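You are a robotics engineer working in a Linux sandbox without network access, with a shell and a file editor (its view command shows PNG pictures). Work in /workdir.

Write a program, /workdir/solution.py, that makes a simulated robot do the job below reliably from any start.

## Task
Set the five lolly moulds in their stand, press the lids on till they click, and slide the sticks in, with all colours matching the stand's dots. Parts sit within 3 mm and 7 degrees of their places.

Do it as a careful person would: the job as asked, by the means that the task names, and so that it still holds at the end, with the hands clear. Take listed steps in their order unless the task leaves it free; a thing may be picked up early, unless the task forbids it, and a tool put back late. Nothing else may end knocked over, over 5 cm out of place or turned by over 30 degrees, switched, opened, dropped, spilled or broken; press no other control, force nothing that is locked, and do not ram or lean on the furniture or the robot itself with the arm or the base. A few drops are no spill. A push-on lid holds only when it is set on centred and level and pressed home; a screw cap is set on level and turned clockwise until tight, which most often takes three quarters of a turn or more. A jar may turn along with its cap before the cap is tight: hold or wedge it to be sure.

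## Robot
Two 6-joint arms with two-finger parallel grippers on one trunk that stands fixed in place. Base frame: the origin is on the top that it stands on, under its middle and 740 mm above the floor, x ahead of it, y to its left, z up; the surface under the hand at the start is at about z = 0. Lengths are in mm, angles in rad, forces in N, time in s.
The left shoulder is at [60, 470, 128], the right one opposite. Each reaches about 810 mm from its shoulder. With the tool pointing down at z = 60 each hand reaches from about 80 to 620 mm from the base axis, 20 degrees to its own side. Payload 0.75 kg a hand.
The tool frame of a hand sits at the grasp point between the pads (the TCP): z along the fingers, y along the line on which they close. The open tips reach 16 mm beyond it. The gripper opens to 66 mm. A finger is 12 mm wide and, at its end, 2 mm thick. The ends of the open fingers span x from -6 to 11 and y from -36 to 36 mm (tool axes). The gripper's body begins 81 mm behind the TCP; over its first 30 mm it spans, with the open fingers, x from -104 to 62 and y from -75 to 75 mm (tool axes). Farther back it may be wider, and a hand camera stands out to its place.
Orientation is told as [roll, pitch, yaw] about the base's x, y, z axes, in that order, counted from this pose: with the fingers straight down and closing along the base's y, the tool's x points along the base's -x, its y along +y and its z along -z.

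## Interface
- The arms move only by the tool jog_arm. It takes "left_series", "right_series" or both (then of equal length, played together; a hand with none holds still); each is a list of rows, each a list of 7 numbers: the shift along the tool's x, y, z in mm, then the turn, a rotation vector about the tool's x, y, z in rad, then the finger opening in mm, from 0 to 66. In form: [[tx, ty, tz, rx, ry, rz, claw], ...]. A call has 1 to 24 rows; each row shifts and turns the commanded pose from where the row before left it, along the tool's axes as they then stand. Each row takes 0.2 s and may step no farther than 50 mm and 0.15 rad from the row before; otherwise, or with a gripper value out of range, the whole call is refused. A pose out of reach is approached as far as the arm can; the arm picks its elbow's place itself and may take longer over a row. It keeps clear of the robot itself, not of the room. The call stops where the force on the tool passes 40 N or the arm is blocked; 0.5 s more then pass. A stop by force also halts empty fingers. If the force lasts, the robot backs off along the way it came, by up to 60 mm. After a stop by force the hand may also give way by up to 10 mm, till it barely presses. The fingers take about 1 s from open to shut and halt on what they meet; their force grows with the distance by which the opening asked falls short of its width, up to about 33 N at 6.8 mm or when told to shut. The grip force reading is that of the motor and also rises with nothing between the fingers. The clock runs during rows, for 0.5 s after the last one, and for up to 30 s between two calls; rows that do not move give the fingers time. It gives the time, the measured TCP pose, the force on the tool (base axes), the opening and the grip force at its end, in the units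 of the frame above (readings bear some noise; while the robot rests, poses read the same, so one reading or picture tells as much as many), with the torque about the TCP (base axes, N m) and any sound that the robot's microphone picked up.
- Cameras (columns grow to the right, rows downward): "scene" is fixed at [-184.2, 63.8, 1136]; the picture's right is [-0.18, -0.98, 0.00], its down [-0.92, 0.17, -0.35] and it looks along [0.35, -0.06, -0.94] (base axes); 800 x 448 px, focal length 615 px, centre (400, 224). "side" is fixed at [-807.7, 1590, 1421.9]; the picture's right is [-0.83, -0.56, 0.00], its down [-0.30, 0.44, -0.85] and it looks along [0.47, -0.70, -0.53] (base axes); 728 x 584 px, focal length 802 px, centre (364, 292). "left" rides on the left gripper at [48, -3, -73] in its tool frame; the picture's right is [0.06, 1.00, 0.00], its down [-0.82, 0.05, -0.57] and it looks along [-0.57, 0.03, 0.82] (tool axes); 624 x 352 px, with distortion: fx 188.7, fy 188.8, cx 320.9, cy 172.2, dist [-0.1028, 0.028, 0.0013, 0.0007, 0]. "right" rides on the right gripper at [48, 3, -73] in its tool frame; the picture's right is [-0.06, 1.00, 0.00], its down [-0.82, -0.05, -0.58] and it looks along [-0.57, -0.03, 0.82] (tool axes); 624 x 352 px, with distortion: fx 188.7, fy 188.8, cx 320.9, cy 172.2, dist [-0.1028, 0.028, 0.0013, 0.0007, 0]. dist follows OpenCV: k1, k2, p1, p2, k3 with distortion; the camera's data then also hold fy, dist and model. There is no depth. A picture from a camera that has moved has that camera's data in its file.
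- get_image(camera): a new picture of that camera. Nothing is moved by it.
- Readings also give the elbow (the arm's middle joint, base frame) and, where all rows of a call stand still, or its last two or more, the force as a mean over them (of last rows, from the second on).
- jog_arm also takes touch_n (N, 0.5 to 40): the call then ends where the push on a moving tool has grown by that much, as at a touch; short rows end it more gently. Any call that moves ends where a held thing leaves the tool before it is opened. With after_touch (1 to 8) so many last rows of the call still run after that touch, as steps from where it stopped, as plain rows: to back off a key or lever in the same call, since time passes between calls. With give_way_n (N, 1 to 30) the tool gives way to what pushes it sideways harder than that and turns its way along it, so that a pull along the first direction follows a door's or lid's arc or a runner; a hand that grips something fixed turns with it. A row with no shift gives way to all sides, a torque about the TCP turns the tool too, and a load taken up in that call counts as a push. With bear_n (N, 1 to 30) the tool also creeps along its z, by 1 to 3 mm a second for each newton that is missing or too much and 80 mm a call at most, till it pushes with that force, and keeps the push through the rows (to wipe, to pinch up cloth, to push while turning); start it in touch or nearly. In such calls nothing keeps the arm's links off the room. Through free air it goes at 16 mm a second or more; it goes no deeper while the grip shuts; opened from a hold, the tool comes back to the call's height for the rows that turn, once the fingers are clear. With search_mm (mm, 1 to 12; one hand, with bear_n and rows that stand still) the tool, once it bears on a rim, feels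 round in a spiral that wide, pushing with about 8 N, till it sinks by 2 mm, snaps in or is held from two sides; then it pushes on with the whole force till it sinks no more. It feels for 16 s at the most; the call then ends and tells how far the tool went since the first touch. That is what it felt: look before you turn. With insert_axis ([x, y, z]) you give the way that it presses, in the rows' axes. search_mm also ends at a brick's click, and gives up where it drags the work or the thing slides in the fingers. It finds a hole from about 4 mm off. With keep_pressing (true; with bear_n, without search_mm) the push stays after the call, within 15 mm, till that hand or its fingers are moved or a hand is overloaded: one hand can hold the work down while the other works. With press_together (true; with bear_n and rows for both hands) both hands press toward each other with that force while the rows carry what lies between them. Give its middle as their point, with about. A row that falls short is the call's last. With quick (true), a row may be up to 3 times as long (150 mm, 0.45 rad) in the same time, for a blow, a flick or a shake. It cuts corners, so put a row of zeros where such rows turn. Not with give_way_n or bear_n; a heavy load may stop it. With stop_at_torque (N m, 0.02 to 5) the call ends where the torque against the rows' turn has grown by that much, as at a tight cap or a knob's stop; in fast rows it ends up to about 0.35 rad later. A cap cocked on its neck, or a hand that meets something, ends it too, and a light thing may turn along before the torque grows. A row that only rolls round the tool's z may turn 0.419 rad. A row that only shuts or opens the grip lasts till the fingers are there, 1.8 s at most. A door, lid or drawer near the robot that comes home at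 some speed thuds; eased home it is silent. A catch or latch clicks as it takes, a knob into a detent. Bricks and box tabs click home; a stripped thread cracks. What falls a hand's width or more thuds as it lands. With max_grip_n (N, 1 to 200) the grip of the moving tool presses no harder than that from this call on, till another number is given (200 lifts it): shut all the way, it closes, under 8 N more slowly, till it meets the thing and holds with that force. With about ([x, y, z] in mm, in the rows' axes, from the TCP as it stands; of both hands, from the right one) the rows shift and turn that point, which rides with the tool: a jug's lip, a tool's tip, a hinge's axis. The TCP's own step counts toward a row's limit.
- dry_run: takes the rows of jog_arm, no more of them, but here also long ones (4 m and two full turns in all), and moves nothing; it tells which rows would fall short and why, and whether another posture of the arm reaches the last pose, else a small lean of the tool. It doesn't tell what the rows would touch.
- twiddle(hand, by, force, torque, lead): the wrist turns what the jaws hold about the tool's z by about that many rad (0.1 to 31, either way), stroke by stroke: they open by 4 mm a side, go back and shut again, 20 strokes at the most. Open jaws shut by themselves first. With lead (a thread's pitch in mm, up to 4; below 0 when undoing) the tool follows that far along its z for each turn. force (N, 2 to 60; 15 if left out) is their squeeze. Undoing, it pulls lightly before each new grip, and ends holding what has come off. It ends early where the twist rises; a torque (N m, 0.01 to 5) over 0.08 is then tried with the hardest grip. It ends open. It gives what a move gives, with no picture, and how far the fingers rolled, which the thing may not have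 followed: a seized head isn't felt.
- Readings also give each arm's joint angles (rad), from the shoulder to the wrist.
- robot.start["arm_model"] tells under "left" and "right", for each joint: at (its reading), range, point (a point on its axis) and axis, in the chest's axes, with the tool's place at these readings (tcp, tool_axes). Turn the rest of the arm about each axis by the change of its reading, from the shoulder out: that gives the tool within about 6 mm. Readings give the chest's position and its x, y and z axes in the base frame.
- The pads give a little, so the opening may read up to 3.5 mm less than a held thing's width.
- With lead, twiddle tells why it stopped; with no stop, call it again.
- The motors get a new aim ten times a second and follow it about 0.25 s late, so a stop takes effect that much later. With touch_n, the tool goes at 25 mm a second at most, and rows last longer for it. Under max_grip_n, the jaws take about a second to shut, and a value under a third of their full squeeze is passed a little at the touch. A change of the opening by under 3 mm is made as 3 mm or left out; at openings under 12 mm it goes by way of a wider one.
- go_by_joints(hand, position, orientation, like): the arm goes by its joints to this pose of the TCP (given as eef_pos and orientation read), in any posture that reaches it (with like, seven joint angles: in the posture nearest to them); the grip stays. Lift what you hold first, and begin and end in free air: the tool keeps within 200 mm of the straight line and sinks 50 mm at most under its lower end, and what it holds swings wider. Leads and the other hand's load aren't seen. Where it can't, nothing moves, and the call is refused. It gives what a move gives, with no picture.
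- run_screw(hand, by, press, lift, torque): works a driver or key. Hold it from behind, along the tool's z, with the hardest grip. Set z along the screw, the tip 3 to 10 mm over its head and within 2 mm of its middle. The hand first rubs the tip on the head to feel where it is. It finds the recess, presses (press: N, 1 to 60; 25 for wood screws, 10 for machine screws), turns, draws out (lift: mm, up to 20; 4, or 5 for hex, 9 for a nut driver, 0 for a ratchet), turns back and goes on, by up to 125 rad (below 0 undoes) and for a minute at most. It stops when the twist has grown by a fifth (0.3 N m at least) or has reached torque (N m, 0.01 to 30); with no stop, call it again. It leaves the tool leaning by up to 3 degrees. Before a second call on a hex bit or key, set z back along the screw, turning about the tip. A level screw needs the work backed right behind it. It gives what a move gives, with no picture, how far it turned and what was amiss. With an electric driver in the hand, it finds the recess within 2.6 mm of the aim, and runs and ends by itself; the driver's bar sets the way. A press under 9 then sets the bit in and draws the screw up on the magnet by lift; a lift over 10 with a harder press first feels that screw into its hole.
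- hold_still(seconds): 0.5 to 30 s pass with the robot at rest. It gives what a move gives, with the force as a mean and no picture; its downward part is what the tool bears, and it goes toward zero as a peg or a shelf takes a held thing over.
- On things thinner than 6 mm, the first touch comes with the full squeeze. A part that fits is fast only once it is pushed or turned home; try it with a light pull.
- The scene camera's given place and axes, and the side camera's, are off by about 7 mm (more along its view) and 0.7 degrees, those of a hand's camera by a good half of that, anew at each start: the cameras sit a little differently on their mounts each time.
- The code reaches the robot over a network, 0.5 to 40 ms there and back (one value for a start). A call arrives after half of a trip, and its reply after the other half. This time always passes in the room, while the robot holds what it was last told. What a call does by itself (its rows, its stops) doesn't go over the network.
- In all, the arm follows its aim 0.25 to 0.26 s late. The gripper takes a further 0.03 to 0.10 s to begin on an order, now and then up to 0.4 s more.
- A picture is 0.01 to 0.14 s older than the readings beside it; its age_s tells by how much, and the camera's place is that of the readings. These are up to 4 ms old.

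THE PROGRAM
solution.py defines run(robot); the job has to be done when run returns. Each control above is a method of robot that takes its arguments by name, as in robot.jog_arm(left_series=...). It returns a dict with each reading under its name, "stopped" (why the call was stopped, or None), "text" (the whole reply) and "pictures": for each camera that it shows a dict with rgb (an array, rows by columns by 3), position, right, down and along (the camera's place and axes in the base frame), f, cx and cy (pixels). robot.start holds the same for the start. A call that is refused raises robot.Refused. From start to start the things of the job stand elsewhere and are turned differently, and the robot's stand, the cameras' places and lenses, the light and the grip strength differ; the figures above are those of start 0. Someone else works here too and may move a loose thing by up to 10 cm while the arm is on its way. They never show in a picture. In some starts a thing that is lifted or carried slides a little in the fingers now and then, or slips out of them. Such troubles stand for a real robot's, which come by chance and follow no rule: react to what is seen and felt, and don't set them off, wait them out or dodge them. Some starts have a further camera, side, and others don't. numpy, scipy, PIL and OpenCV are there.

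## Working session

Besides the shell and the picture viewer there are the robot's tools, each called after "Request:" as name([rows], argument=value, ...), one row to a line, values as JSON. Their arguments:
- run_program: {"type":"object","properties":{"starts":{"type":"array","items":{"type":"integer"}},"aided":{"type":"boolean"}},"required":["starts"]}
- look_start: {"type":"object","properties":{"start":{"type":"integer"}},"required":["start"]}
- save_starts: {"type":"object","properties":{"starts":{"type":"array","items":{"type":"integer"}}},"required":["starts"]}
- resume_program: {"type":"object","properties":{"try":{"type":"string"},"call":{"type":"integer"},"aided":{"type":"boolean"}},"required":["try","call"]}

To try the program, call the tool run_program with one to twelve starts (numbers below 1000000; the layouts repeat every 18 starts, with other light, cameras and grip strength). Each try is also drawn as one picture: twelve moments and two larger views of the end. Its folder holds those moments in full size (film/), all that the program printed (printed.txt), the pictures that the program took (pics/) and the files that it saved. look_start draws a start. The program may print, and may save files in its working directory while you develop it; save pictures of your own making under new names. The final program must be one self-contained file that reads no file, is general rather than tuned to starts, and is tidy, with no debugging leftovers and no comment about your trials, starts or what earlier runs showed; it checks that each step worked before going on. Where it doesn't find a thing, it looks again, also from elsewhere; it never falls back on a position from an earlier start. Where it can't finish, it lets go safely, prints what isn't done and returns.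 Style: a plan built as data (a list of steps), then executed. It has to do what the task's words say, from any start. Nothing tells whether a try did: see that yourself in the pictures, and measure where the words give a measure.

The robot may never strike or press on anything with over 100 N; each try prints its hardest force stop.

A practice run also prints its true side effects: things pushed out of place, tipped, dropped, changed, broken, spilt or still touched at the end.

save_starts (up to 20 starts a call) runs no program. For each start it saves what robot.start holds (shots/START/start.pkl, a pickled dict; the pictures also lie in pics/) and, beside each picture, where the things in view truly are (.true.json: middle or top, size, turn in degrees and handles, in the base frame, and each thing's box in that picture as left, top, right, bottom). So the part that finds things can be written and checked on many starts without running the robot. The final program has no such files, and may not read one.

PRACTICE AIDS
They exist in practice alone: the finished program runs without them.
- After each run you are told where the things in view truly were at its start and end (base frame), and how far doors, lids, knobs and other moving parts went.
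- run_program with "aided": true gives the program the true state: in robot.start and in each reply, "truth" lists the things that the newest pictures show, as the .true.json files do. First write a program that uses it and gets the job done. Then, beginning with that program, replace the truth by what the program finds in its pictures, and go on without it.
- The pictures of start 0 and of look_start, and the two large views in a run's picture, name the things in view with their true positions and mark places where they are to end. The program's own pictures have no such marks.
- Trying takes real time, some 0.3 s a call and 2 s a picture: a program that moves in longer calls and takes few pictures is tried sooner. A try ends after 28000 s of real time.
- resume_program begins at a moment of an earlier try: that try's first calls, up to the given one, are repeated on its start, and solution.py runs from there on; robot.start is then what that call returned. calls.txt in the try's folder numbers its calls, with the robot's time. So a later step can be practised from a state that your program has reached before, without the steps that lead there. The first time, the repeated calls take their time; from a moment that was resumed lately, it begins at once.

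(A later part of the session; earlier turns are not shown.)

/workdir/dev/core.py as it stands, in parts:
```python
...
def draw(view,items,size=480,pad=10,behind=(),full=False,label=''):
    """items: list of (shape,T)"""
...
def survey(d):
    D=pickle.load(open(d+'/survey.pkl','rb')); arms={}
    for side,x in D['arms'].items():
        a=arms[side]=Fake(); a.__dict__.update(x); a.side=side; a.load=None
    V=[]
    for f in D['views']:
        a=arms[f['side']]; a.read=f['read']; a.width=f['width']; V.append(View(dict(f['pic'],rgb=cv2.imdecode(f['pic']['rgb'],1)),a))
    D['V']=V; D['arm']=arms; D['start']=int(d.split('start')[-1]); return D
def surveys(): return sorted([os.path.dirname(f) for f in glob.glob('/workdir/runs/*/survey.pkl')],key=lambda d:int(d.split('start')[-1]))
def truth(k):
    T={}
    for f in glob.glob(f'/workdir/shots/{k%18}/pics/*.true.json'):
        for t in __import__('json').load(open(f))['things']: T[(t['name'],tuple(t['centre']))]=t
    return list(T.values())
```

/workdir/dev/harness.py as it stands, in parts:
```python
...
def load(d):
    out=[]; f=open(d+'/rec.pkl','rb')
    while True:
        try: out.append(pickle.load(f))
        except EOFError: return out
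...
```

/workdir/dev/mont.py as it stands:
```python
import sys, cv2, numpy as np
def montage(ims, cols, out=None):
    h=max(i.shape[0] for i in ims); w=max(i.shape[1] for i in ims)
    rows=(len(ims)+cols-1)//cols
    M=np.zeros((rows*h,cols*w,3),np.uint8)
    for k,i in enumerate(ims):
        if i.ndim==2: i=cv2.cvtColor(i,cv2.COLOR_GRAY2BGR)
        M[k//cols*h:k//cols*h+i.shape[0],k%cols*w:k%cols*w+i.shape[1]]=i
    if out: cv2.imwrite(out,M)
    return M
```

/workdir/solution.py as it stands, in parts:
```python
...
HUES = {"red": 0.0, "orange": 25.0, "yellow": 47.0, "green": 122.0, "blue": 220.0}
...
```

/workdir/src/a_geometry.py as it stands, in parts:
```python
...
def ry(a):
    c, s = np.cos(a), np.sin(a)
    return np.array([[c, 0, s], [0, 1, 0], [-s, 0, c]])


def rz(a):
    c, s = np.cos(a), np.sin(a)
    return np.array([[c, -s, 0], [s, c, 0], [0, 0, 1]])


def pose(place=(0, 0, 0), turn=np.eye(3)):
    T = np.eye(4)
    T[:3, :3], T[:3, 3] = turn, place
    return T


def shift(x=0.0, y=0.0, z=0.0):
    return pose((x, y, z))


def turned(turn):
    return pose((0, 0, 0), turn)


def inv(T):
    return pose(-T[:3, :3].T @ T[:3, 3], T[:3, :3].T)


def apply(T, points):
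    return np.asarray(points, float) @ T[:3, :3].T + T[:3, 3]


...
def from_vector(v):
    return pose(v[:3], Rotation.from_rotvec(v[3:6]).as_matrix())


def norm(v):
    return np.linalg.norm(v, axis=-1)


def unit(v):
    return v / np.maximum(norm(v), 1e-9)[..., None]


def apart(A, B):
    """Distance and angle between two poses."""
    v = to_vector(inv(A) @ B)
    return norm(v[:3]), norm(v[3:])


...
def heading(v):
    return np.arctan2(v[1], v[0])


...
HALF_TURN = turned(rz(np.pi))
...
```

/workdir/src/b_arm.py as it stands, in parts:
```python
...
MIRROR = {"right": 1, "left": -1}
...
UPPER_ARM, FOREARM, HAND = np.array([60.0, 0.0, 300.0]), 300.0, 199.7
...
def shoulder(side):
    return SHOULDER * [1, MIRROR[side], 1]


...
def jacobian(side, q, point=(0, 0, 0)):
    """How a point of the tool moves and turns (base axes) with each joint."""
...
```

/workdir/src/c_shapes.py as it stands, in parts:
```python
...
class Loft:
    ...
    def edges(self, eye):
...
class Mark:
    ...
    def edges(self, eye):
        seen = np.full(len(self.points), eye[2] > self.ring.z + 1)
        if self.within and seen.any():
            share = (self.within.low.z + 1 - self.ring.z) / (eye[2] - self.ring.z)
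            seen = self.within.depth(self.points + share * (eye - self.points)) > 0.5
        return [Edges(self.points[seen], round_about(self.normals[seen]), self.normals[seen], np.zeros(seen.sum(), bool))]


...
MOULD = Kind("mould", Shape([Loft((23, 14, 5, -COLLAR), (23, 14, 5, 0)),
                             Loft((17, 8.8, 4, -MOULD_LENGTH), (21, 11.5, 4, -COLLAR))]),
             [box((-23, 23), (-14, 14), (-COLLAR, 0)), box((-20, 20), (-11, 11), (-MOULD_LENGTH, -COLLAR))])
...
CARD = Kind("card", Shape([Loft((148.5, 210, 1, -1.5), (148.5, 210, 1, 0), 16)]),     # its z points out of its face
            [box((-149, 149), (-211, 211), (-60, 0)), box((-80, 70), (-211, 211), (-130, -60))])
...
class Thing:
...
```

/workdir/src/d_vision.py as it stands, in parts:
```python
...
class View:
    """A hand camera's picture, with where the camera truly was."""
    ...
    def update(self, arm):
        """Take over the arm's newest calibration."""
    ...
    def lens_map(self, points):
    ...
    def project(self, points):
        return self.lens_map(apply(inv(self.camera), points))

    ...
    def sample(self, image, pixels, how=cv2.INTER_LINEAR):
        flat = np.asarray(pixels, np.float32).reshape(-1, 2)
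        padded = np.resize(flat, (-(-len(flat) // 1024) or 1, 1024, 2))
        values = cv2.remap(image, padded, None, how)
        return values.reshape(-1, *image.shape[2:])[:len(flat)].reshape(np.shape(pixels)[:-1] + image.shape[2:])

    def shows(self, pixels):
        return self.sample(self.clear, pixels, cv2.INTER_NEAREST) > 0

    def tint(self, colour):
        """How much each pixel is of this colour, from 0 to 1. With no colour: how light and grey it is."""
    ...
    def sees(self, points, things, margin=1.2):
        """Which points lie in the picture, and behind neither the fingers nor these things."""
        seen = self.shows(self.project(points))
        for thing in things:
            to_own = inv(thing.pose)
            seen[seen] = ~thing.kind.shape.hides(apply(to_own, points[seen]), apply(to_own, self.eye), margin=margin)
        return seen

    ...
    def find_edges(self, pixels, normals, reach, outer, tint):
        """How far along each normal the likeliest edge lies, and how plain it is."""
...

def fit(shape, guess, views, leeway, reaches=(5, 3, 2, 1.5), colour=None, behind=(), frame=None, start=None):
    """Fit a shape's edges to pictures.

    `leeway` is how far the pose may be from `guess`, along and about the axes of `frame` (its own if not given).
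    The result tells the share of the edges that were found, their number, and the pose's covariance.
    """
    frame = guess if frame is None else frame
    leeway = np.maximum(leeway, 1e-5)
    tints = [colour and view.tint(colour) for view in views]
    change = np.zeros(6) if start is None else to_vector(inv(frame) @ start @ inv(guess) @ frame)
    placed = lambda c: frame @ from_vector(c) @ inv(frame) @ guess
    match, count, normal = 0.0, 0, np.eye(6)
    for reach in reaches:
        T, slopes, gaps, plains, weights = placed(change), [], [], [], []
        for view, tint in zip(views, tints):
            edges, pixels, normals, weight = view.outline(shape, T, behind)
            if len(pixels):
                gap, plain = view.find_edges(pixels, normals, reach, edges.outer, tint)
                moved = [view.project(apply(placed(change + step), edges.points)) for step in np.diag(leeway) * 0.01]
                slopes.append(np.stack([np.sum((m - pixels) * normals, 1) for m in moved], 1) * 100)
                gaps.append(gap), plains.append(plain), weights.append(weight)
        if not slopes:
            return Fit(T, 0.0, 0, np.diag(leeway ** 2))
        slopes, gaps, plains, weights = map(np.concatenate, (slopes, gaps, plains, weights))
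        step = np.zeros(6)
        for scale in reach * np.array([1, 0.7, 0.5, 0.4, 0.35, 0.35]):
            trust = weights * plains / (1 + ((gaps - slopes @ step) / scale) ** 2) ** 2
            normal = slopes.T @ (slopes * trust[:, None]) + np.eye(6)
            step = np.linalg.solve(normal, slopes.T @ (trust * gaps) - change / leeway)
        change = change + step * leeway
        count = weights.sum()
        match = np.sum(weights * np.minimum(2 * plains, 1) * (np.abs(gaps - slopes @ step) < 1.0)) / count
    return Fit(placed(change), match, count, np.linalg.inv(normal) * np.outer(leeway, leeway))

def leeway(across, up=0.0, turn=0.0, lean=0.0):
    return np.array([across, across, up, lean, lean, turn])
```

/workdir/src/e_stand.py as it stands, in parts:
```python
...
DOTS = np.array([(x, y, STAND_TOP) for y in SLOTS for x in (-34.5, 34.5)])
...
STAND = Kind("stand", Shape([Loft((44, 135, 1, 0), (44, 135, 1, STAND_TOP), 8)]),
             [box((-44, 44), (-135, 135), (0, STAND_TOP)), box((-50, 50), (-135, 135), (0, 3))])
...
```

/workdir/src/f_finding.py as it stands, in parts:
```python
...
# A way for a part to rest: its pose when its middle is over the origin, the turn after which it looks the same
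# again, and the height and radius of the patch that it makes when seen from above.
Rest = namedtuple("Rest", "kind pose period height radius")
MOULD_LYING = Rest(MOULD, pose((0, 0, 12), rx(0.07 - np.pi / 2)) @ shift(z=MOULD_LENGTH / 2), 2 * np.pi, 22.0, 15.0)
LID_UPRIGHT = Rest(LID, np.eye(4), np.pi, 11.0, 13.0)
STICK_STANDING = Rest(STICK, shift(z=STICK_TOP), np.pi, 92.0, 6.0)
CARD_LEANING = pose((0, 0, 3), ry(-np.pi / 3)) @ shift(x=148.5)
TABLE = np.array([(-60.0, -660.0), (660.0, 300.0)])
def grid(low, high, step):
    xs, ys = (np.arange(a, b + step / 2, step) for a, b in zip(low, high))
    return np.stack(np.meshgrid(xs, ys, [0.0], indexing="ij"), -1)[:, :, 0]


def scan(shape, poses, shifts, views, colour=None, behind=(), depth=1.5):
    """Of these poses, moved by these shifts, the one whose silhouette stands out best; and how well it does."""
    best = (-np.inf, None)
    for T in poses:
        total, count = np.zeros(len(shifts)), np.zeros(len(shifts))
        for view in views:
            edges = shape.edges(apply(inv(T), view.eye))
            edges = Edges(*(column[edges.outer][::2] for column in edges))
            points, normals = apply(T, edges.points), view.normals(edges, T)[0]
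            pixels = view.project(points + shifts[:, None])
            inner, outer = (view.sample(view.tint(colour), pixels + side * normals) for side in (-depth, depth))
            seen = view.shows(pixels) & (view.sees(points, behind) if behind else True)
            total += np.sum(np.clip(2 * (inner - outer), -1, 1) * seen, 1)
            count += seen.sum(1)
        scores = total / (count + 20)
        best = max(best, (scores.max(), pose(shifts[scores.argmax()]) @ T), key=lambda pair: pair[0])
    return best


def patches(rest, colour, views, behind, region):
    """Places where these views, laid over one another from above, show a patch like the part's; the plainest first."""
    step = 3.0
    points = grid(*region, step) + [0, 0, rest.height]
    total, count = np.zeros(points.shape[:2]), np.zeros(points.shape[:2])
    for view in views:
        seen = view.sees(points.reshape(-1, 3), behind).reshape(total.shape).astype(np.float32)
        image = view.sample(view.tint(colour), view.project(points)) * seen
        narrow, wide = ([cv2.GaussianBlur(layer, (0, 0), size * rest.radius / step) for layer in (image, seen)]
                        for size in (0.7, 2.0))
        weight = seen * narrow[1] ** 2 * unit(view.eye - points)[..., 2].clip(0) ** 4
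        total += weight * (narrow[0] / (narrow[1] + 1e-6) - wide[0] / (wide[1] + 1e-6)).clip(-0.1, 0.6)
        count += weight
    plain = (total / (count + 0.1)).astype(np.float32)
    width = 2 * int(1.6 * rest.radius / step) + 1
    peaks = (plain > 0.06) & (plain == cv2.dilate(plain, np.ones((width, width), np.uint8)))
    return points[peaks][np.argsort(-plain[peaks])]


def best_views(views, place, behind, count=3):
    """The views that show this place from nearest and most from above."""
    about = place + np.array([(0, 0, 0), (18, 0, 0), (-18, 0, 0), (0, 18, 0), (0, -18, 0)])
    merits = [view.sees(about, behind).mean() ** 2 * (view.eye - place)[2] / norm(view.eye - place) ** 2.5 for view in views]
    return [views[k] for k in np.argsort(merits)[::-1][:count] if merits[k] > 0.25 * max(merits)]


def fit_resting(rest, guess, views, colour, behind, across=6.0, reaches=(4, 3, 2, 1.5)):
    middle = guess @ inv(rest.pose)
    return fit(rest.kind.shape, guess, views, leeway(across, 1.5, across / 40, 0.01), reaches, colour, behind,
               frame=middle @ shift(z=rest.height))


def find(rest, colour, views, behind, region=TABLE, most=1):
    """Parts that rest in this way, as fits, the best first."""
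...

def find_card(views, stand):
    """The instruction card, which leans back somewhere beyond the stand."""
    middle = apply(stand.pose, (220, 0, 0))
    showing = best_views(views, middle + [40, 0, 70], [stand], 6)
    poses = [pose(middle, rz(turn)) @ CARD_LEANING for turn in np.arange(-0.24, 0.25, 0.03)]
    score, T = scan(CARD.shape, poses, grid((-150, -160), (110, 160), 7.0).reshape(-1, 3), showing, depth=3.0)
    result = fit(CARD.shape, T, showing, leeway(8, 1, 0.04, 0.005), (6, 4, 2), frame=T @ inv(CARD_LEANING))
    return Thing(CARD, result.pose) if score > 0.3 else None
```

```bash
cd /workdir && cat > dev/t5.py <<'E'
exec(open('/workdir/dev/core.py').read())
def grav(side,q):
    Jh=jacobian(side,q,(0,0,-120))[2]; Jw=jacobian(side,q,(0,0,-HAND))[2]
    return -(Jh+1.0*Jw)/np.array([1,700,500,100,100,100])
def fw(side,q,e):
    s=MIRROR[side]; R=Rotation.from_rotvec([e[3],e[4],0]).as_matrix()@rz(s*q[0])@ry(q[1]); p=shoulder(side)+e[:3]+R@(UPPER_ARM+[0,0,e[5]])
    R=R@rz(e[7])@ry(q[2]); p=p+(FOREARM+e[6])*R[:,2]; R=R@rz(s*q[3])@ry(q[4])@rz(s*q[5]); return pose(p+HAND*R[:,2],R)
models={'base':{}, 'xyz':{18:3,19:3,20:3}, 'tilt':{21:.01,22:.01},'len':{23:2,24:2},'roll':{25:.02},'grav':{k:.02 for k in range(13,17)},'way':{k:.002 for k in range(26,32)},'gain':{k:.01 for k in range(32,38)}}
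tab=[]
for start,stand,arms,S in pickle.load(open('dev/sight.pkl','rb')):
    SS=[]; last=np.zeros(6)
    for dct,pairs in S:
        v=View.__new__(View); v.__dict__.update(dct); v.g=grav(v.side,v.read); v.way=np.sign(v.read-last); last=v.read
        if v.side=='right': SS.append((v,list(pairs),np.array([p[0] for p in pairs.values()])))
    SS=SS[1:]; row=[]
    for name,extra in models.items():
        per=np.r_[np.full(6,.05),np.full(3,4.),np.full(3,.006),np.zeros(26)]
        for k,s in extra.items(): per[k]=s
        sc=np.r_[200,200,.5,per]; on=sc>0
        def f(z):
            x=np.zeros(len(sc)); x[on]=z*sc[on]; P=stand@pose((*x[:2],0),rz(x[2])); a=x[3:]; r=[]; M=from_vector(a[6:12])@arms['right']['given_mount']
            for v,k,u in SS: r.append((v.lens_map(apply(inv(fw(v.side,v.read+a[:6]+a[12:18]*v.g+a[26:32]*v.way+a[32:38]*v.read,a[18:26])@M)@P,DOTS[k]))-u).ravel())
            return np.r_[np.concatenate(r),.2*z]
        z=np.r_[0,0,0,arms['right']['offsets'],np.zeros(32)][on]/sc[on]
        r=least_squares(f,z,loss='soft_l1',f_scale=.3); row.append(np.sqrt(np.mean(r.fun[:-len(z)]**2)))
    # floor: free pose per view
    fl=[]
    for v,k,u in SS:
        g=lambda c:(v.lens_map(apply(inv(v.camera@from_vector(c))@stand,DOTS[k]))-u).ravel(); fl.append(least_squares(g,np.zeros(6),x_scale=[1,1,1,.01,.01,.01]).fun*np.sqrt(len(k)/(len(k)-3)))
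    print(start,np.array(row),'%.3f'%np.sqrt(np.mean(np.concatenate(fl)**2))); tab.append(row)
print(list(models),np.mean(tab,0))
E
python3 dev/t5.py
cat > dev/t9.py <<'E'
exec(open('/workdir/dev/core.py').read())
def err(r,rest,name,TR):
    B=r.pose@inv(rest.pose); c=min((t for t in TR if t['name']==name),key=lambda t:norm(B[:2,3]-t['centre'][:2]))
    return '(%.0f,%.0f)'%tuple(B[:2,3]-c['centre'][:2])
for d in surveys()[:8]:
    D=survey(d); V=D['V'][D['ncal']:]; stand=Thing(STAND,D['stand']); TR=truth(D['start']); t=time.time()
    card=find_card(V,stand); behind=[stand,card]; R=[v for v in V if v.side=='right']; L=[v for v in V if v.side=='left']
    print(D['start'],'M',*[err(r,MOULD_LYING,'lolly mould',TR) for r in find(MOULD_LYING,None,L,behind,most=5)],'L',*[err(r,LID_UPRIGHT,'mould lid',TR) for c in HUES for r in find(LID_UPRIGHT,c,R,behind)],'S',*[err(r,STICK_STANDING,'lolly stick',TR) for c in ('red','blue') for r in find(STICK_STANDING,c,R,behind)])
E
python3 dev/t9.py
```

```text
0 [0.181 0.174 0.159 0.151 0.181 0.163 0.163 0.154] 0.111
1 [0.169 0.16  0.146 0.163 0.167 0.144 0.135 0.148] 0.110
2 [0.167 0.164 0.153 0.143 0.159 0.121 0.138 0.123] 0.119
3 [0.166 0.166 0.163 0.163 0.165 0.162 0.15  0.158] 0.142
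4 [0.205 0.205 0.194 0.198 0.201 0.198 0.199 0.192] 0.186
5 [0.185 0.173 0.168 0.184 0.181 0.172 0.163 0.169] 0.165
6 [0.225 0.224 0.211 0.204 0.204 0.198 0.112 0.182] 0.092
7 [0.145 0.143 0.125 0.134 0.139 0.129 0.109 0.127] 0.099
8 [0.118 0.118 0.118 0.117 0.118 0.116 0.114 0.114] 0.108
9 [0.144 0.143 0.13  0.141 0.139 0.138 0.129 0.138] 0.116
['base', 'xyz', 'tilt', 'len', 'roll', 'grav', 'way', 'gain'] [0.171 0.167 0.157 0.16  0.165 0.154 0.141 0.151]
0 M (-3,-3) (1,-7) (0,-3) (-2,-5) (-2,-6) L (-10,-3) (-8,-3) (-4,-8) (-5,-3) (-7,-1) S (-11,-8) (-9,-6)
1 M (-7,0) (-7,-1) (-7,-1) (-7,-1) L (-6,-0) (-5,0) (-6,0) (-5,-0) (-5,-0) S (-5,0) (-4,0)
2 M (3,-1) (3,-1) (4,-1) (3,-1) (3,-2) L (-2,-1) (1,3) (3,3) (4,4) (-1,1) S (1,-3) (1,-3)
3 M (-2,3) (-3,0) (-4,4) (-4,1) L (4,7) (1,4) (4,1) (5,2) (0,-2) S (1,3) (2,4)
4 M (1,1) (-0,1) (0,2) (1,-0) (1,-0) L (0,-0) (1,5) (-0,3) (-1,1) (1,3) S (-2,0) (-0,0)
5 M (6,-1) (7,-2) (7,-1) (6,-2) L (4,-2) (5,-1) (4,0) (4,0) (4,-1) S (3,-2) (5,-0)
6 M (-0,-5) (1,-6) (1,-4) (1,-6) (0,-4) L (-3,-5) (-4,-7) (-2,-4) (-1,-8) (-2,-8) S (-3,-8) (-2,-8)
7 M (-6,1) (-4,-0) (-4,1) (-3,3) (-5,0) L (-5,1) (-5,-0) (-4,-0) (-4,-0) (-5,-1) S (-5,-0) (-5,-0)
```

```bash
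cd /workdir && python3 - <<'E'
s=open('dev/t5.py').read()
s=s.replace("models={'base'","models={'all':{**{k:.003 for k in range(26,32)},**{k:.01 for k in range(13,17)}}}\n_={'base'")
s=s.replace("row.append(","x=np.zeros(len(sc)); x[on]=r.x*sc[on]; print((x[29:35]*1000).round(1),(x[16:20]*1000).round(1),x[3:9],end=' '); row.append(")
exec(s)
E
```

```text
[ 0.  -0.  -0.2 -0.4 -0.2 -0.2] [ 1.7 -3.1  3.9 -2. ] [-0.    -0.008  0.02  -0.037  0.035 -0.017] 0 [0.156] 0.111
[-0.3  0.  -0.2 -0.8 -0.1 -0.3] [-4.6  3.3 -5.6 -9.6] [ 0.     0.003  0.004  0.004  0.009 -0.018] 1 [0.122] 0.110
[-0.   0.  -0.4 -0.2 -0.1  0.4] [ 2.5 -5.2 -7.2  0.2] [-0.001 -0.007  0.007  0.084  0.009  0.051] 2 [0.121] 0.119
[ 0.2 -0.8  0.2 -0.2 -0.1  0.1] [ 2.5 -0.4 -0.6  1.2] [ 0.001  0.003 -0.009 -0.04  -0.014 -0.032] 3 [0.149] 0.142
[ 0.4 -1.4 -0.2  0.  -0.5  0.3] [ 2.5  4.1 -8.8  0.2] [-0.001  0.003 -0.016  0.087  0.008  0.093] 4 [0.191] 0.186
[-1.  -0.4 -0.4 -0.8 -0.3  0.4] [-0.3 -2.6  0.8  3.1] [-0.     0.005 -0.006 -0.003 -0.005  0.011] 5 [0.162] 0.165
[ 0.2 -0.8 -0.8 -0.7  0.5  0.1] [-0.5 -0.3 -0.8  3.3] [ 0.    -0.001  0.005 -0.084  0.007 -0.028] 6 [0.109] 0.092
[ 0.  -1.  -0.6 -0.1 -0.1 -0.1] [2.8 1.5 0.7 1.9] [-0.    -0.006  0.004  0.018  0.017 -0.035] 7 [0.108] 0.099
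[ 0.1 -0.5  0.   0.2 -0.3 -0.5] [ 0.6 -6.7 -0.   2.3] [-0.     0.001  0.004  0.031 -0.005  0.002] 8 [0.11] 0.108
[-0.  -0.4  0.   0.3  0.3  0.4] [-3.7  3.6 -5.  -4.6] [-0.     0.011 -0.012  0.025  0.008  0.03 ] 9 [0.124] 0.116
['all'] [0.135]
```

```bash
cd /workdir && cat > dev/t9.py <<'E'
exec(open('/workdir/dev/core.py').read())
ims=[]
for d in surveys():
    if int(d.split('start')[-1]) not in (1,3,5): continue
    D=survey(d); V=D['V'][D['ncal']:]; stand=Thing(STAND,D['stand']); TR=truth(D['start']); t=time.time()
    card=find_card(V,stand); behind=[stand,card]; L=[v for v in V if v.side=='left']
    print(D['start'],patches(MOULD_LYING,None,L,behind,TABLE)[:12,:2].tolist())
    F=find(MOULD_LYING,None,L,behind,most=5)
    for t in TR:
        if t['name']=='lolly mould' and min(norm((r.pose@inv(MOULD_LYING.pose))[:2,3]-t['centre'][:2]) for r in F)>10:
            T=pose((*t['centre'][:2],0),rz(np.radians(t['yaw']-90)))@MOULD_LYING.pose; vs=best_views(L,np.array(t['centre']),behind)
            r=fit_resting(MOULD_LYING,T,vs,None,behind,reaches=(5,4,3,2,1.5)); print(t['centre'],r.match,r.count)
            ims+=[draw(v,[(MOULD.shape,r.pose)],size=320) for v in vs]
montage(ims,5,'v/a.png')
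E
python3 dev/t9.py
```

```text
1 [[294.0, -24.0], [306.0, 246.0], [417.0, -186.0], [402.0, 39.0], [345.0, 159.0], [384.0, -237.0], [207.0, -210.0], [477.0, -147.0], [432.0, -309.0], [372.0, -138.0], [246.0, 141.0], [435.0, 225.0]]
[113.0, -11.0, 12.0] 0.7882995383280204 375.32451313867875
3 [[390.0, -207.0], [417.0, -12.0], [177.0, -90.0], [294.0, 33.0], [393.0, -294.0], [447.0, -261.0], [114.0, -333.0], [258.0, -366.0], [396.0, 129.0], [186.0, 96.0], [441.0, -372.0], [294.0, -456.0]]
[199.0, 115.0, 12.0] 0.7516213724907724 535.9418832486207
5 [[309.0, 3.0], [171.0, 90.0], [429.0, 237.0], [159.0, -45.0], [369.0, 288.0], [399.0, -24.0], [294.0, 114.0], [288.0, 276.0], [510.0, 270.0], [297.0, -399.0], [129.0, -339.0], [213.0, -387.0]]
[173.0, 118.0, 12.0] 0.6747529268605755 434.08525194588566
```

View /workdir/v/a.png

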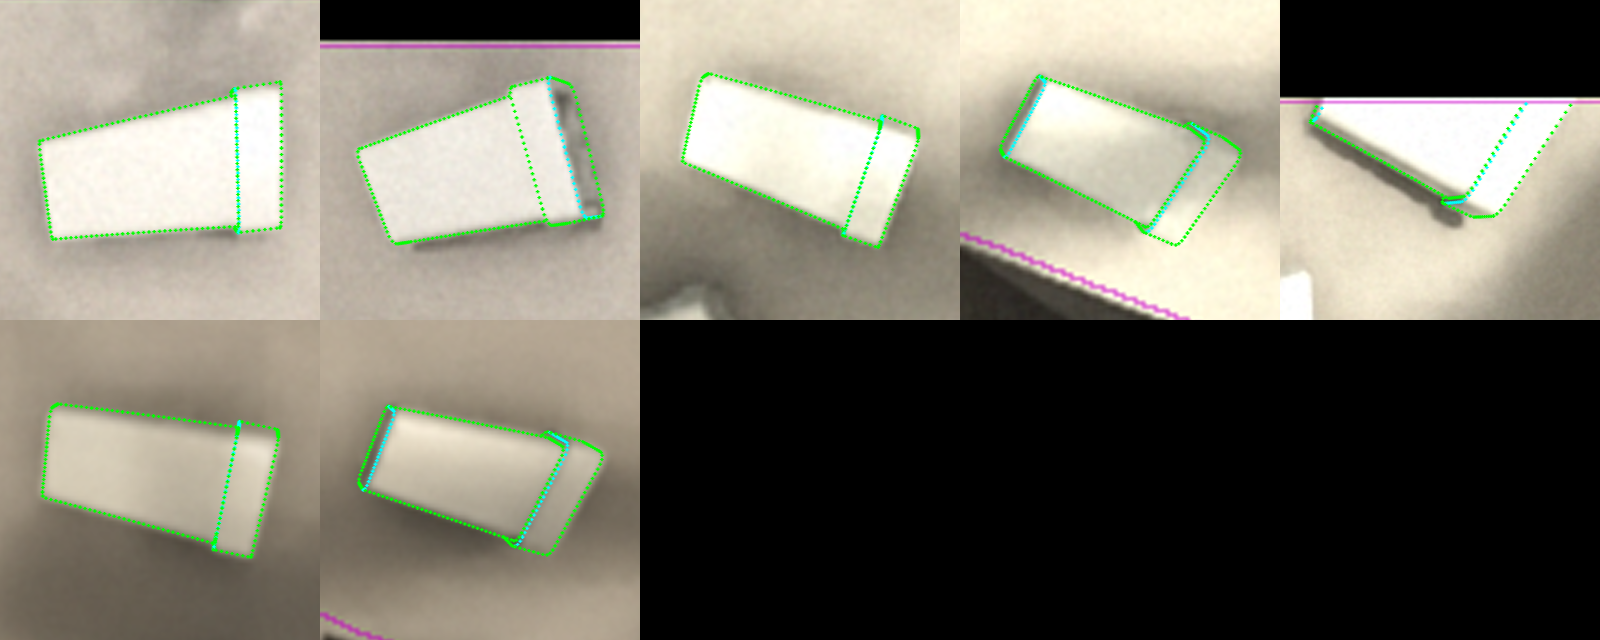

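```bash
cd /workdir && python3 - <<'E'
p='/workdir/src/f_finding.py'; s=open(p).read()
s=s.replace('''# again, and the height and radius of the patch that it makes when seen from above.
Rest = namedtuple("Rest", "kind pose period height radius")''','''# again, and the height and half sizes of the patch that it makes when seen from above.
Rest = namedtuple("Rest", "kind pose period height half")''')
s=s.replace("2 * np.pi, 22.0, 15.0)","2 * np.pi, 21.0, (20, 42.5))").replace("np.pi, 11.0, 13.0)","np.pi, 12.0, (27, 18))").replace("np.pi, 92.0, 6.0)","np.pi, 97.0, (12, 7))")
a=s.index('def patches('); b=s.index('def best_views')
s=s[:a]+'''def patches(rest, colour, views, behind, region):
    """Poses at which these views, laid over one another from above, show the part's patch; the plainest first."""
    step = 2.5
    points = grid(*region, step) + [0, 0, rest.height]
    rises, count = np.zeros((2, *points.shape[:2])), np.zeros(points.shape[:2])
    for view in views:
        seen = view.sees(points.reshape(-1, 3), behind).reshape(count.shape)
        weight = seen * unit(view.eye - points)[..., 2].clip(0) ** 4
        rise = 8 * np.array(np.gradient(cv2.GaussianBlur(view.sample(view.tint(colour), view.project(points)), (0, 0), 0.8)))
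        rises += weight * rise / np.maximum(np.hypot(*rise), 1)
        count += weight
    rises /= count + 0.08
    inflow = -(np.gradient(rises[0], axis=0) + np.gradient(rises[1], axis=1)).astype(np.float32)
    turns, size = np.arange(0, np.pi, np.pi / 18), step * np.ceil(np.hypot(*rest.half) / step)
    window = grid((-size, -size), (size, size), step)
    masks = [np.clip(0.5 + (rest.half - np.abs(window @ rz(turn))[..., :2]).min(2) / step, 0, 1) for turn in turns]
    scores = np.array([cv2.filter2D(inflow, -1, mask) for mask in masks]) * step / (4 * sum(rest.half))
    plain, width = scores.max(0), 2 * int(1.5 * min(rest.half) / step) + 1
    peaks = np.argwhere((plain > 0.2) & (plain == cv2.dilate(plain, np.ones((width, width), np.uint8))))
    peaks = sorted(map(tuple, peaks), key=lambda peak: -plain[peak])
    return [pose(points[i, j] * [1, 1, 0], rz(turns[scores[:, i, j].argmax()])) for i, j in peaks]


'''+s[b:]
a=s.index('def fit_resting('); b=s.index('def find_card')
s=s[:a]+'''def fit_resting(rest, guess, views, colour, behind, reaches=(5, 3, 2, 1)):
    middle = guess @ inv(rest.pose) @ shift(z=rest.height)
    return fit(rest.kind.shape, guess, views, leeway(6, 2, 0.15, 0.01), reaches, colour, behind, frame=middle)


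def find(rest, colour, views, behind, region=TABLE, most=1):
    """Parts that rest in this way, as fits, the best first."""
    found, shifts = [], grid((-9, -9), (9, 9), 2.25).reshape(-1, 3)
    for place in patches(rest, colour, views, behind, region)[:most + 3]:
        showing = best_views(views, apply(place, (0, 0, rest.height)), behind)
        if not showing or any(apart(other.pose @ inv(rest.pose), place)[0] < 2 * min(rest.half) for other in found):
            continue
        poses = [place @ turned(rz(turn)) @ rest.pose for turn in np.linspace(-0.24, 0.24, 5)]
        score, T = scan(rest.kind.shape, poses, shifts, showing, colour, behind)
        if score > 0.15:
            twins = [T, T @ inv(rest.pose) @ HALF_TURN @ rest.pose][:round(rest.period / np.pi)]
            best = max((fit_resting(rest, twin, showing, colour, behind) for twin in twins), key=lambda result: result.match)
            found += [best] if best.match > 0.5 and best.count > 30 else []
    return sorted(found, key=lambda result: -result.match)[:most]


'''+s[b:]
s=s.replace("(6, 4, 2), frame","(10, 6, 3), frame")
open(p,'w').write(s)
p='/workdir/src/d_vision.py'; s=open(p).read()
s=s.replace("reaches=(5, 3, 2, 1.5), colour=None","reaches=(4, 2.5, 1.5, 1), colour=None")
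s=s.replace('''                gap, plain = view.find_edges(pixels, normals, reach, edges.outer, tint)
''','''                span = np.clip(reach * view.focal[0] / norm(apply(T, edges.points.mean(0)) - view.eye), 1.6, 16)
                gap, plain = view.find_edges(pixels, normals, span, edges.outer, tint)
''')
s=s.replace("gaps.append(gap), plains.append(plain), weights.append(weight)","gaps.append(gap), plains.append(plain), weights.append(weight), spans.append(0 * gap + span)")
s=s.replace("T, slopes, gaps, plains, weights = placed(change), [], [], [], []","T, slopes, gaps, plains, weights, spans = placed(change), [], [], [], [], []")
s=s.replace("slopes, gaps, plains, weights = map(np.concatenate, (slopes, gaps, plains, weights))","slopes, gaps, plains, weights, spans = map(np.concatenate, (slopes, gaps, plains, weights, spans))")
s=s.replace("for scale in reach * np.array([1, 0.7, 0.5, 0.4, 0.35, 0.35]):","for scale in np.outer([1, 0.7, 0.5, 0.4, 0.35, 0.35], spans):")
s=s.replace("    The result tells the share","    Edges are sought ever nearer to the last fit, by `reaches` in mm. The result tells the share")
open(p,'w').write(s)
E
python3 dev/t8.py
```

```text
0 M 4/-0.1/-1°/0.78 7/-0.0/-1°/0.77 3/-0.7/-0°/0.74 5/-0.8/-0°/0.72 6/-0.8/-1°/0.67 t 1.6
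  L 10/-0.4/1°/0.81 8/0.5/-1°/0.85+429/0.4/-25°/0.62 9/-1.0/-1°/0.82 6/1.3/-1°/0.83 7/1.5/-1°/0.76 t 3.9
  S 13/-1.2/-3°/0.84 11/-1.1/-2°/0.90 13/-1.3/-2°/0.79 12/-1.1/3°/0.91 11/-0.7/2°/0.87 t 6.0
1 M 7/-0.5/0°/0.80 7/-0.6/0°/0.78 6/-1.7/1°/0.74 7/-0.8/0°/0.73 7/-0.4/0°/0.71 t 1.7
  L 6/-1.0/-0°/0.77 5/-0.4/1°/0.76 6/-0.6/-0°/0.74 4/-1.6/-1°/0.86 5/-1.4/0°/0.77 t 3.8
  S 5/-2.1/-1°/0.84 4/-2.0/2°/0.91 4/-2.5/-3°/0.80 4/-1.2/2°/0.90 4/-1.9/1°/0.90 t 5.8
2 M 4/0.6/0°/0.83 3/1.8/-0°/0.82 4/1.6/-1°/0.77 3/0.9/0°/0.74 4/0.8/-1°/0.67 t 1.6
  L 3/-1.7/-1°/0.63 3/-2.6/-1°/0.68 5/-3.6/3°/0.60 6/-5.0/1°/0.72 1/-0.2/-0°/0.67 t 3.7
  S 3/-0.7/0°/0.58 -- 3/-1.2/-2°/0.66 2/0.5/-2°/0.61 3/-0.1/-7°/0.58 t 5.6
3 M 4/-2.6/1°/0.80 3/-0.9/1°/0.79 6/-2.2/0°/0.78 4/-2.9/1°/0.74 4/-2.2/0°/0.71 t 1.7
  L 8/-1.5/1°/0.82 4/-2.2/1°/0.69 4/-0.7/-0°/0.74 6/-2.7/-0°/0.77 2/0.3/1°/0.67 t 3.7
  S 6/-1.4/2°/0.86 4/-2.7/-1°/0.97 5/-0.7/2°/0.91 4/-0.3/0°/0.70 3/-1.8/-5°/0.80 t 5.5
4 M 2/-3.1/-1°/0.77 1/-0.7/-0°/0.75 2/-1.4/0°/0.70 1/-1.5/-0°/0.69 1/-1.3/-0°/0.68 t 1.2
  L 1/-1.3/2°/0.69 6/0.2/-1°/0.66 3/-1.3/-2°/0.80 1/-0.3/-1°/0.71 3/-0.4/-1°/0.76 t 3.1
  S 2/-0.4/-6°/0.67 2/-0.7/5°/0.67+292/0.2/-40°/0.62 1/-0.5/-4°/0.71+274/0.1/-40°/0.53 2/1.1/-2°/0.68 0/-1.0/-3°/0.72 t 5.0
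5 M 6/-0.6/0°/0.79 7/0.5/-0°/0.78 7/0.6/0°/0.69 7/-0.3/2°/0.66 6/0.5/0°/0.56 t 1.4
  L 4/-0.8/-1°/0.77 4/-0.8/-1°/0.72 4/0.1/-1°/0.77 4/0.4/0°/0.74 4/-0.5/-0°/0.74 t 3.4
  S 4/-0.2/-7°/0.66 6/-0.3/-8°/0.79 4/-0.9/-1°/0.67 6/0.8/1°/0.82 5/0.9/3°/0.69 t 5.4
6 M 5/-2.2/-1°/0.77 4/-2.7/-1°/0.68 6/-3.0/-1°/0.62 5/-2.1/0°/0.60 t 1.4
  L 6/-0.8/-1°/0.77 8/-2.2/-1°/0.85 5/-0.1/-1°/0.90 8/0.0/0°/0.80 9/-0.9/-1°/0.81 t 3.4
  S 9/-2.7/0°/0.84 9/-2.1/-3°/0.91 10/-2.7/-3°/0.84 9/-2.6/1°/0.84 9/-2.8/-0°/0.92 t 5.4
7 M 6/-1.1/-1°/0.82 4/-2.4/0°/0.80 4/-0.8/-0°/0.79 4/-0.5/-0°/0.74 5/-1.9/-0°/0.71 t 1.6
  L 5/0.6/1°/0.74 5/0.1/-0°/0.85 4/0.2/-0°/0.73 4/-1.0/-1°/0.85 5/-1.0/-1°/0.79 t 3.7
  S 5/-1.1/-2°/0.93 5/-0.9/1°/0.92 5/-0.4/-1°/0.86 5/-1.0/-2°/0.86 5/-0.8/-2°/0.82 t 5.8
8 M 5/-1.2/0°/0.82 3/-0.9/0°/0.74 2/-0.7/0°/0.71 7/0.1/0°/0.70 4/-1.5/-0°/0.69 t 1.7
  L 4/-0.1/1°/0.81 4/-0.6/-0°/0.87 5/-0.3/1°/0.87 4/-0.2/-0°/0.89 4/-0.1/-0°/0.80 t 3.9
  S 6/-0.6/-4°/0.87 6/-1.3/-4°/0.89 6/-0.9/-3°/0.87+257/-0.1/-7°/0.52 6/-1.0/0°/0.90 6/-0.7/2°/0.87 t 5.9
9 M 5/0.0/0°/0.79 3/-0.7/0°/0.74 4/-0.2/0°/0.71 4/0.0/0°/0.69 t 1.4
  L 4/0.1/0°/0.83 3/0.0/1°/0.79 4/-0.8/0°/0.76 3/-1.5/0°/0.90 3/-0.1/1°/0.84 t 3.5
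  S 4/-1.2/-2°/0.87 4/-1.0/4°/0.80+128/0.1/-30°/0.50 3/-1.3/-0°/0.92 3/-1.4/-0°/0.93 4/-1.3/0°/0.88 t 5.4
```

```bash
cd /workdir && cat > dev/t9.py <<'E'
exec(open('/workdir/dev/core.py').read())
ims=[]
for d in surveys():
    if int(d.split('start')[-1]) not in (6,9): continue
    D=survey(d); V=D['V'][D['ncal']:]; stand=Thing(STAND,D['stand']); TR=truth(D['start']); t=time.time()
    card=find_card(V,stand); behind=[stand,card]; L=[v for v in V if v.side=='left']
    P=patches(MOULD_LYING,None,L,behind,TABLE)[:10]
    print(D['start'],[(int(p[0,3]),int(p[1,3]),int(np.degrees(heading(p[:3,1])))) for p in P])
    F=find(MOULD_LYING,None,L,behind,most=5)
    for t in TR:
        if t['name']=='lolly mould' and min(norm((r.pose@inv(MOULD_LYING.pose))[:2,3]-t['centre'][:2]) for r in F)>10:
            T=pose((*t['centre'][:2],0),rz(np.radians(t['yaw']-90)))@MOULD_LYING.pose; vs=best_views(L,np.array(t['centre']),behind)
            r=fit_resting(MOULD_LYING,T,vs,None,behind,reaches=(9,5,3,2,1.5)); print(t['centre'],t['yaw'],r.match,r.count)
            ims+=[draw(v,[(MOULD.shape,r.pose)],size=320) for v in vs]
montage(ims,6,'v/a.png')
E
python3 dev/t9.py
```

```text
6 [(457, -25, -110), (347, -22, -100), (277, 35, -100), (172, -30, -110), (310, 147, -130), (357, 300, 90), (277, 292, 110), (275, -250, 100), (437, -205, 90), (432, -162, 90)]
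[458.0, -19.0, 12.0] 75.0 0.7183359047829216 596.9737958326839
9 [(407, 42, 100), (310, 55, 90), (297, 197, -100), (132, 12, -120), (410, 165, -130), (275, -402, -100), (435, -47, 100), (505, 27, 90), (275, -150, 90), (197, -192, 100)]
[413.0, 161.0, 12.0] 54.0 0.7998922094839934 629.5757586001378
```

View /workdir/v/a.png

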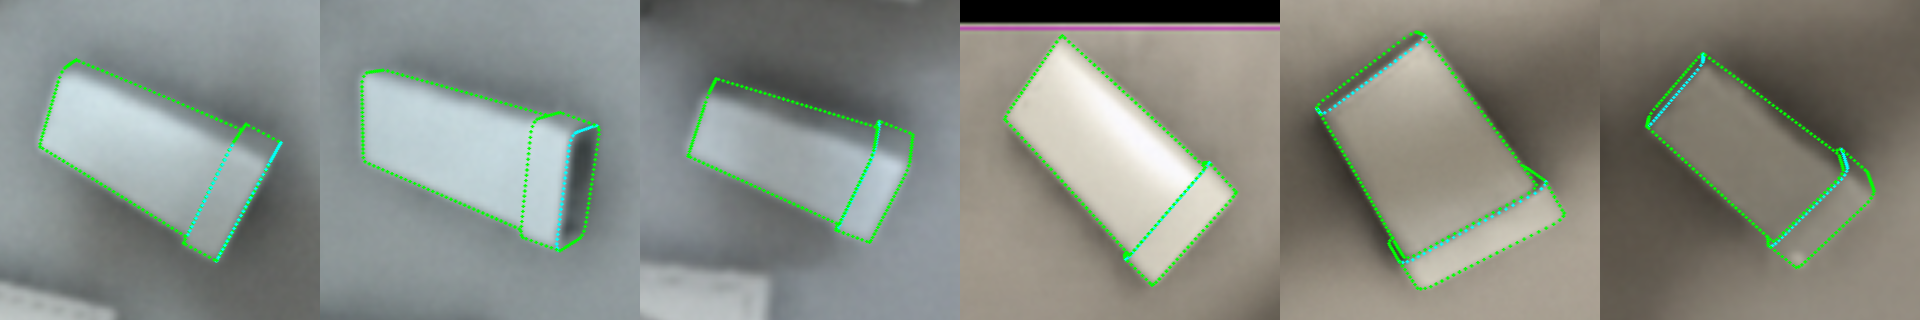

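```bash
cd /workdir && python3 - <<'E'
p='/workdir/src/f_finding.py'; s=open(p).read()
a=s.index('def scan('); b=s.index('def patches')
s=s[:a]+s[b:]
a=s.index('def fit_resting(')
s=s[:a]+'''def fit_resting(rest, guess, views, colour, behind, reaches=(6, 4, 2.5, 1.5, 1)):
    middle = guess @ inv(rest.pose) @ shift(z=rest.height)
    return fit(rest.kind.shape, guess, views, leeway(6, 2, 0.15, 0.01), reaches, colour, behind, frame=middle)


def find(rest, colour, views, behind, region=TABLE, most=1):
    """Parts that rest in this way, as fits, the best first."""
    found = []
    for place in patches(rest, colour, views, behind, region)[:most + 2]:
        showing = best_views(views, apply(place, (0, 0, rest.height)), behind)
        if showing and all(apart(other.pose @ inv(rest.pose), place)[0] > 2 * min(rest.half) for other in found):
            twins = [place @ rest.pose, place @ HALF_TURN @ rest.pose][:round(rest.period / np.pi)]
            best = max((fit_resting(rest, twin, showing, colour, behind) for twin in twins), key=lambda result: result.match)
            found += [best] if best.match > 0.5 and best.count > 30 else []
    return sorted(found, key=lambda result: -result.match)[:most]


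def find_card(views, stand):
    """The instruction card, which leans back somewhere beyond the stand and is lighter than what surrounds it."""
    middle = apply(stand.pose, (220, 0, 0))
    views = best_views(views, middle + [40, 0, 70], [stand], 6)
    poses = [pose(middle, rz(turn)) @ CARD_LEANING for turn in np.arange(-0.24, 0.25, 0.03)]
    shifts = grid((-150, -160), (110, 160), 7.0).reshape(-1, 3)
    rim, outward = (column[::2] for column in (CARD.shape.solids[0].top, CARD.shape.solids[0].normals))
    total, count = np.zeros((2, len(poses), len(shifts)))
    for k, T in enumerate(poses):
        for view in views:
            inner, outer = (view.project(apply(T, rim + side * outward) + shifts[:, None]) for side in (-6, 6))
            seen = view.shows(inner) & view.shows(outer)
            total[k] += np.sum(seen * np.clip(2 * (view.sample(view.tint(None), inner) - view.sample(view.tint(None), outer)), -1, 1), 1)
            count[k] += seen.sum(1)
    scores = total / (count + 20)
    turn, move = np.unravel_index(scores.argmax(), scores.shape)
    T = pose(shifts[move]) @ poses[turn]
    result = fit(CARD.shape, T, views, leeway(8, 1, 0.04, 0.005), (10, 6, 3), frame=T @ inv(CARD_LEANING))
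    return Thing(CARD, result.pose) if scores.max() > 0.3 else None
'''
open(p,'w').write(s)
E
sed -i "s/print(D\['start'\],'M'/print(D['start'],(card.pose@inv(CARD_LEANING))[:3,3].round(),'M'/" dev/t8.py; python3 dev/t8.py
```

```text
0 [ 452. -334.    4.] M 7/-0.1/-1°/0.77 4/-0.2/-1°/0.77 3/-0.7/-0°/0.75 5/-0.8/-0°/0.72 6/-0.8/-1°/0.67 t 1.9
  L 10/-0.3/1°/0.80 8/0.5/-1°/0.85 9/-0.9/-1°/0.82 6/1.3/-1°/0.82 7/1.5/-1°/0.76 t 4.3
  S 13/-1.0/-5°/0.83 11/-1.1/-2°/0.89 13/-1.2/-4°/0.77 12/-1.3/-2°/0.88 11/-0.8/0°/0.85 t 6.2
1 [ 479. -204.    1.] M 7/-0.5/0°/0.80 7/-0.7/0°/0.78 6/-1.9/1°/0.73 7/-0.8/0°/0.73 7/-0.5/0°/0.72 t 2.0
  L 6/-1.1/-0°/0.79 5/-0.5/1°/0.75 6/-0.6/-0°/0.75 5/-1.5/-0°/0.87 5/-1.4/0°/0.77 t 4.0
  S 4/-2.1/3°/0.78 4/-2.1/0°/0.91 4/-2.4/-1°/0.79 4/-1.5/1°/0.90 4/-1.9/-0°/0.90 t 5.9
2 [ 472. -246.    1.] M 4/0.7/0°/0.84 3/1.7/0°/0.83 3/1.9/-0°/0.82 3/2.0/-0°/0.80 3/0.9/0°/0.74 t 2.0
  L 2/-2.3/-0°/0.62 3/-2.6/-0°/0.66 4/-3.3/-1°/0.58 6/-5.1/1°/0.72 1/-0.1/-0°/0.67 t 4.1
  S 3/-0.8/1°/0.56 -- 3/-1.3/-2°/0.66 2/0.9/2°/0.61 3/-0.0/-8°/0.60 t 5.9
3 [ 480. -151.    2.] M 4/-2.6/1°/0.80 2/-0.9/1°/0.80 6/-2.2/0°/0.77 4/-2.9/1°/0.73 4/-2.2/0°/0.71 t 2.0
  L 8/-1.3/1°/0.81 4/-2.3/1°/0.70 4/-0.7/-0°/0.74 6/-2.7/0°/0.78 2/0.2/1°/0.65 t 3.9
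  S 5/-1.2/0°/0.86 3/-2.5/-3°/0.95 6/-0.8/1°/0.92 5/-1.5/-4°/0.68 3/-1.9/-5°/0.80 t 5.6
4 [ 549. -166.    1.] M 2/-3.2/-1°/0.78 1/-0.7/-0°/0.74 2/-1.4/0°/0.70 1/-1.5/-0°/0.69 1/-1.3/-0°/0.68 t 1.3
  L 0/-1.2/1°/0.70 6/0.2/-1°/0.66 3/-1.2/-2°/0.79 1/-0.3/-0°/0.71 3/-0.3/-1°/0.75 t 3.2
  S 2/-0.8/0°/0.66 1/-1.0/-0°/0.77+292/0.1/-46°/0.61 1/-0.5/-3°/0.70+274/-0.1/-40°/0.54 2/1.2/-1°/0.69 0/-0.9/-1°/0.74 t 4.9
5 [ 516. -168.    2.] M 6/-0.5/0°/0.79 7/0.6/-0°/0.78 7/0.6/0°/0.69 6/-0.2/0°/0.68 6/0.6/0°/0.56 t 1.6
  L 4/-0.7/-1°/0.77 5/-1.8/0°/0.76+499/-0.3/76°/0.54 3/0.0/-1°/0.77 4/0.5/0°/0.75 4/-0.6/-0°/0.73 t 3.6
  S 4/-0.3/-8°/0.65 -- 4/-1.0/5°/0.65 6/-0.1/-4°/0.81 5/1.6/-0°/0.71 t 5.5
6 [ 537. -246.    1.] M 5/-2.2/-1°/0.78 6/-2.4/-1°/0.72 4/-2.7/-1°/0.69 5/-2.2/0°/0.62 6/-2.9/-1°/0.61 t 1.7
  L 6/-0.9/-1°/0.79 8/-2.2/-1°/0.84+437/-0.1/82°/0.51 5/-0.2/-1°/0.89 8/0.0/0°/0.81 9/-1.0/-1°/0.81 t 3.7
  S 9/-2.6/0°/0.83 9/-2.2/-2°/0.91 9/-2.7/-2°/0.83 9/-2.5/-1°/0.86 9/-2.8/-0°/0.94 t 5.4
7 [ 485. -166.    2.] M 6/-1.1/-1°/0.82 4/-2.4/0°/0.79 4/-0.8/-0°/0.78 4/-0.4/-0°/0.73 5/-1.9/-0°/0.71 t 2.0
  L 5/0.6/1°/0.73 5/0.1/-0°/0.84 4/0.1/-0°/0.72 4/-1.1/-0°/0.85 5/-1.0/-1°/0.80 t 4.0
  S 5/-1.1/-3°/0.91 5/-0.7/3°/0.88 5/-0.4/-0°/0.86 5/-1.1/-4°/0.86 5/-0.7/-0°/0.80 t 5.8
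8 [ 489. -155.    2.] M 5/-1.3/0°/0.82 3/-0.9/0°/0.74 2/-0.7/0°/0.70 7/0.2/0°/0.70 4/-1.5/-0°/0.69 t 2.0
  L 4/-0.1/1°/0.81 4/-0.6/-1°/0.87 5/-0.4/1°/0.86 4/-0.1/0°/0.90 4/-0.2/-0°/0.81 t 3.9
  S 5/-0.5/-6°/0.85 4/0.6/-40°/0.60 6/-0.8/-3°/0.86 6/-1.0/-1°/0.87 6/-0.5/3°/0.88 t 5.7
9 [ 491. -141.    1.] M 4/0.8/0°/0.79 5/0.1/0°/0.79 3/-0.7/1°/0.74 4/-0.2/0°/0.71 4/-0.0/0°/0.70 t 1.6
  L 4/0.1/0°/0.82 3/-0.0/0°/0.80 4/-0.7/-0°/0.76 3/-1.5/0°/0.89 3/-0.1/1°/0.84 t 3.7
  S 4/-1.2/-3°/0.86 4/-1.0/3°/0.79 3/-1.4/3°/0.92 3/-1.4/-0°/0.90 4/-1.2/2°/0.86 t 5.4
```

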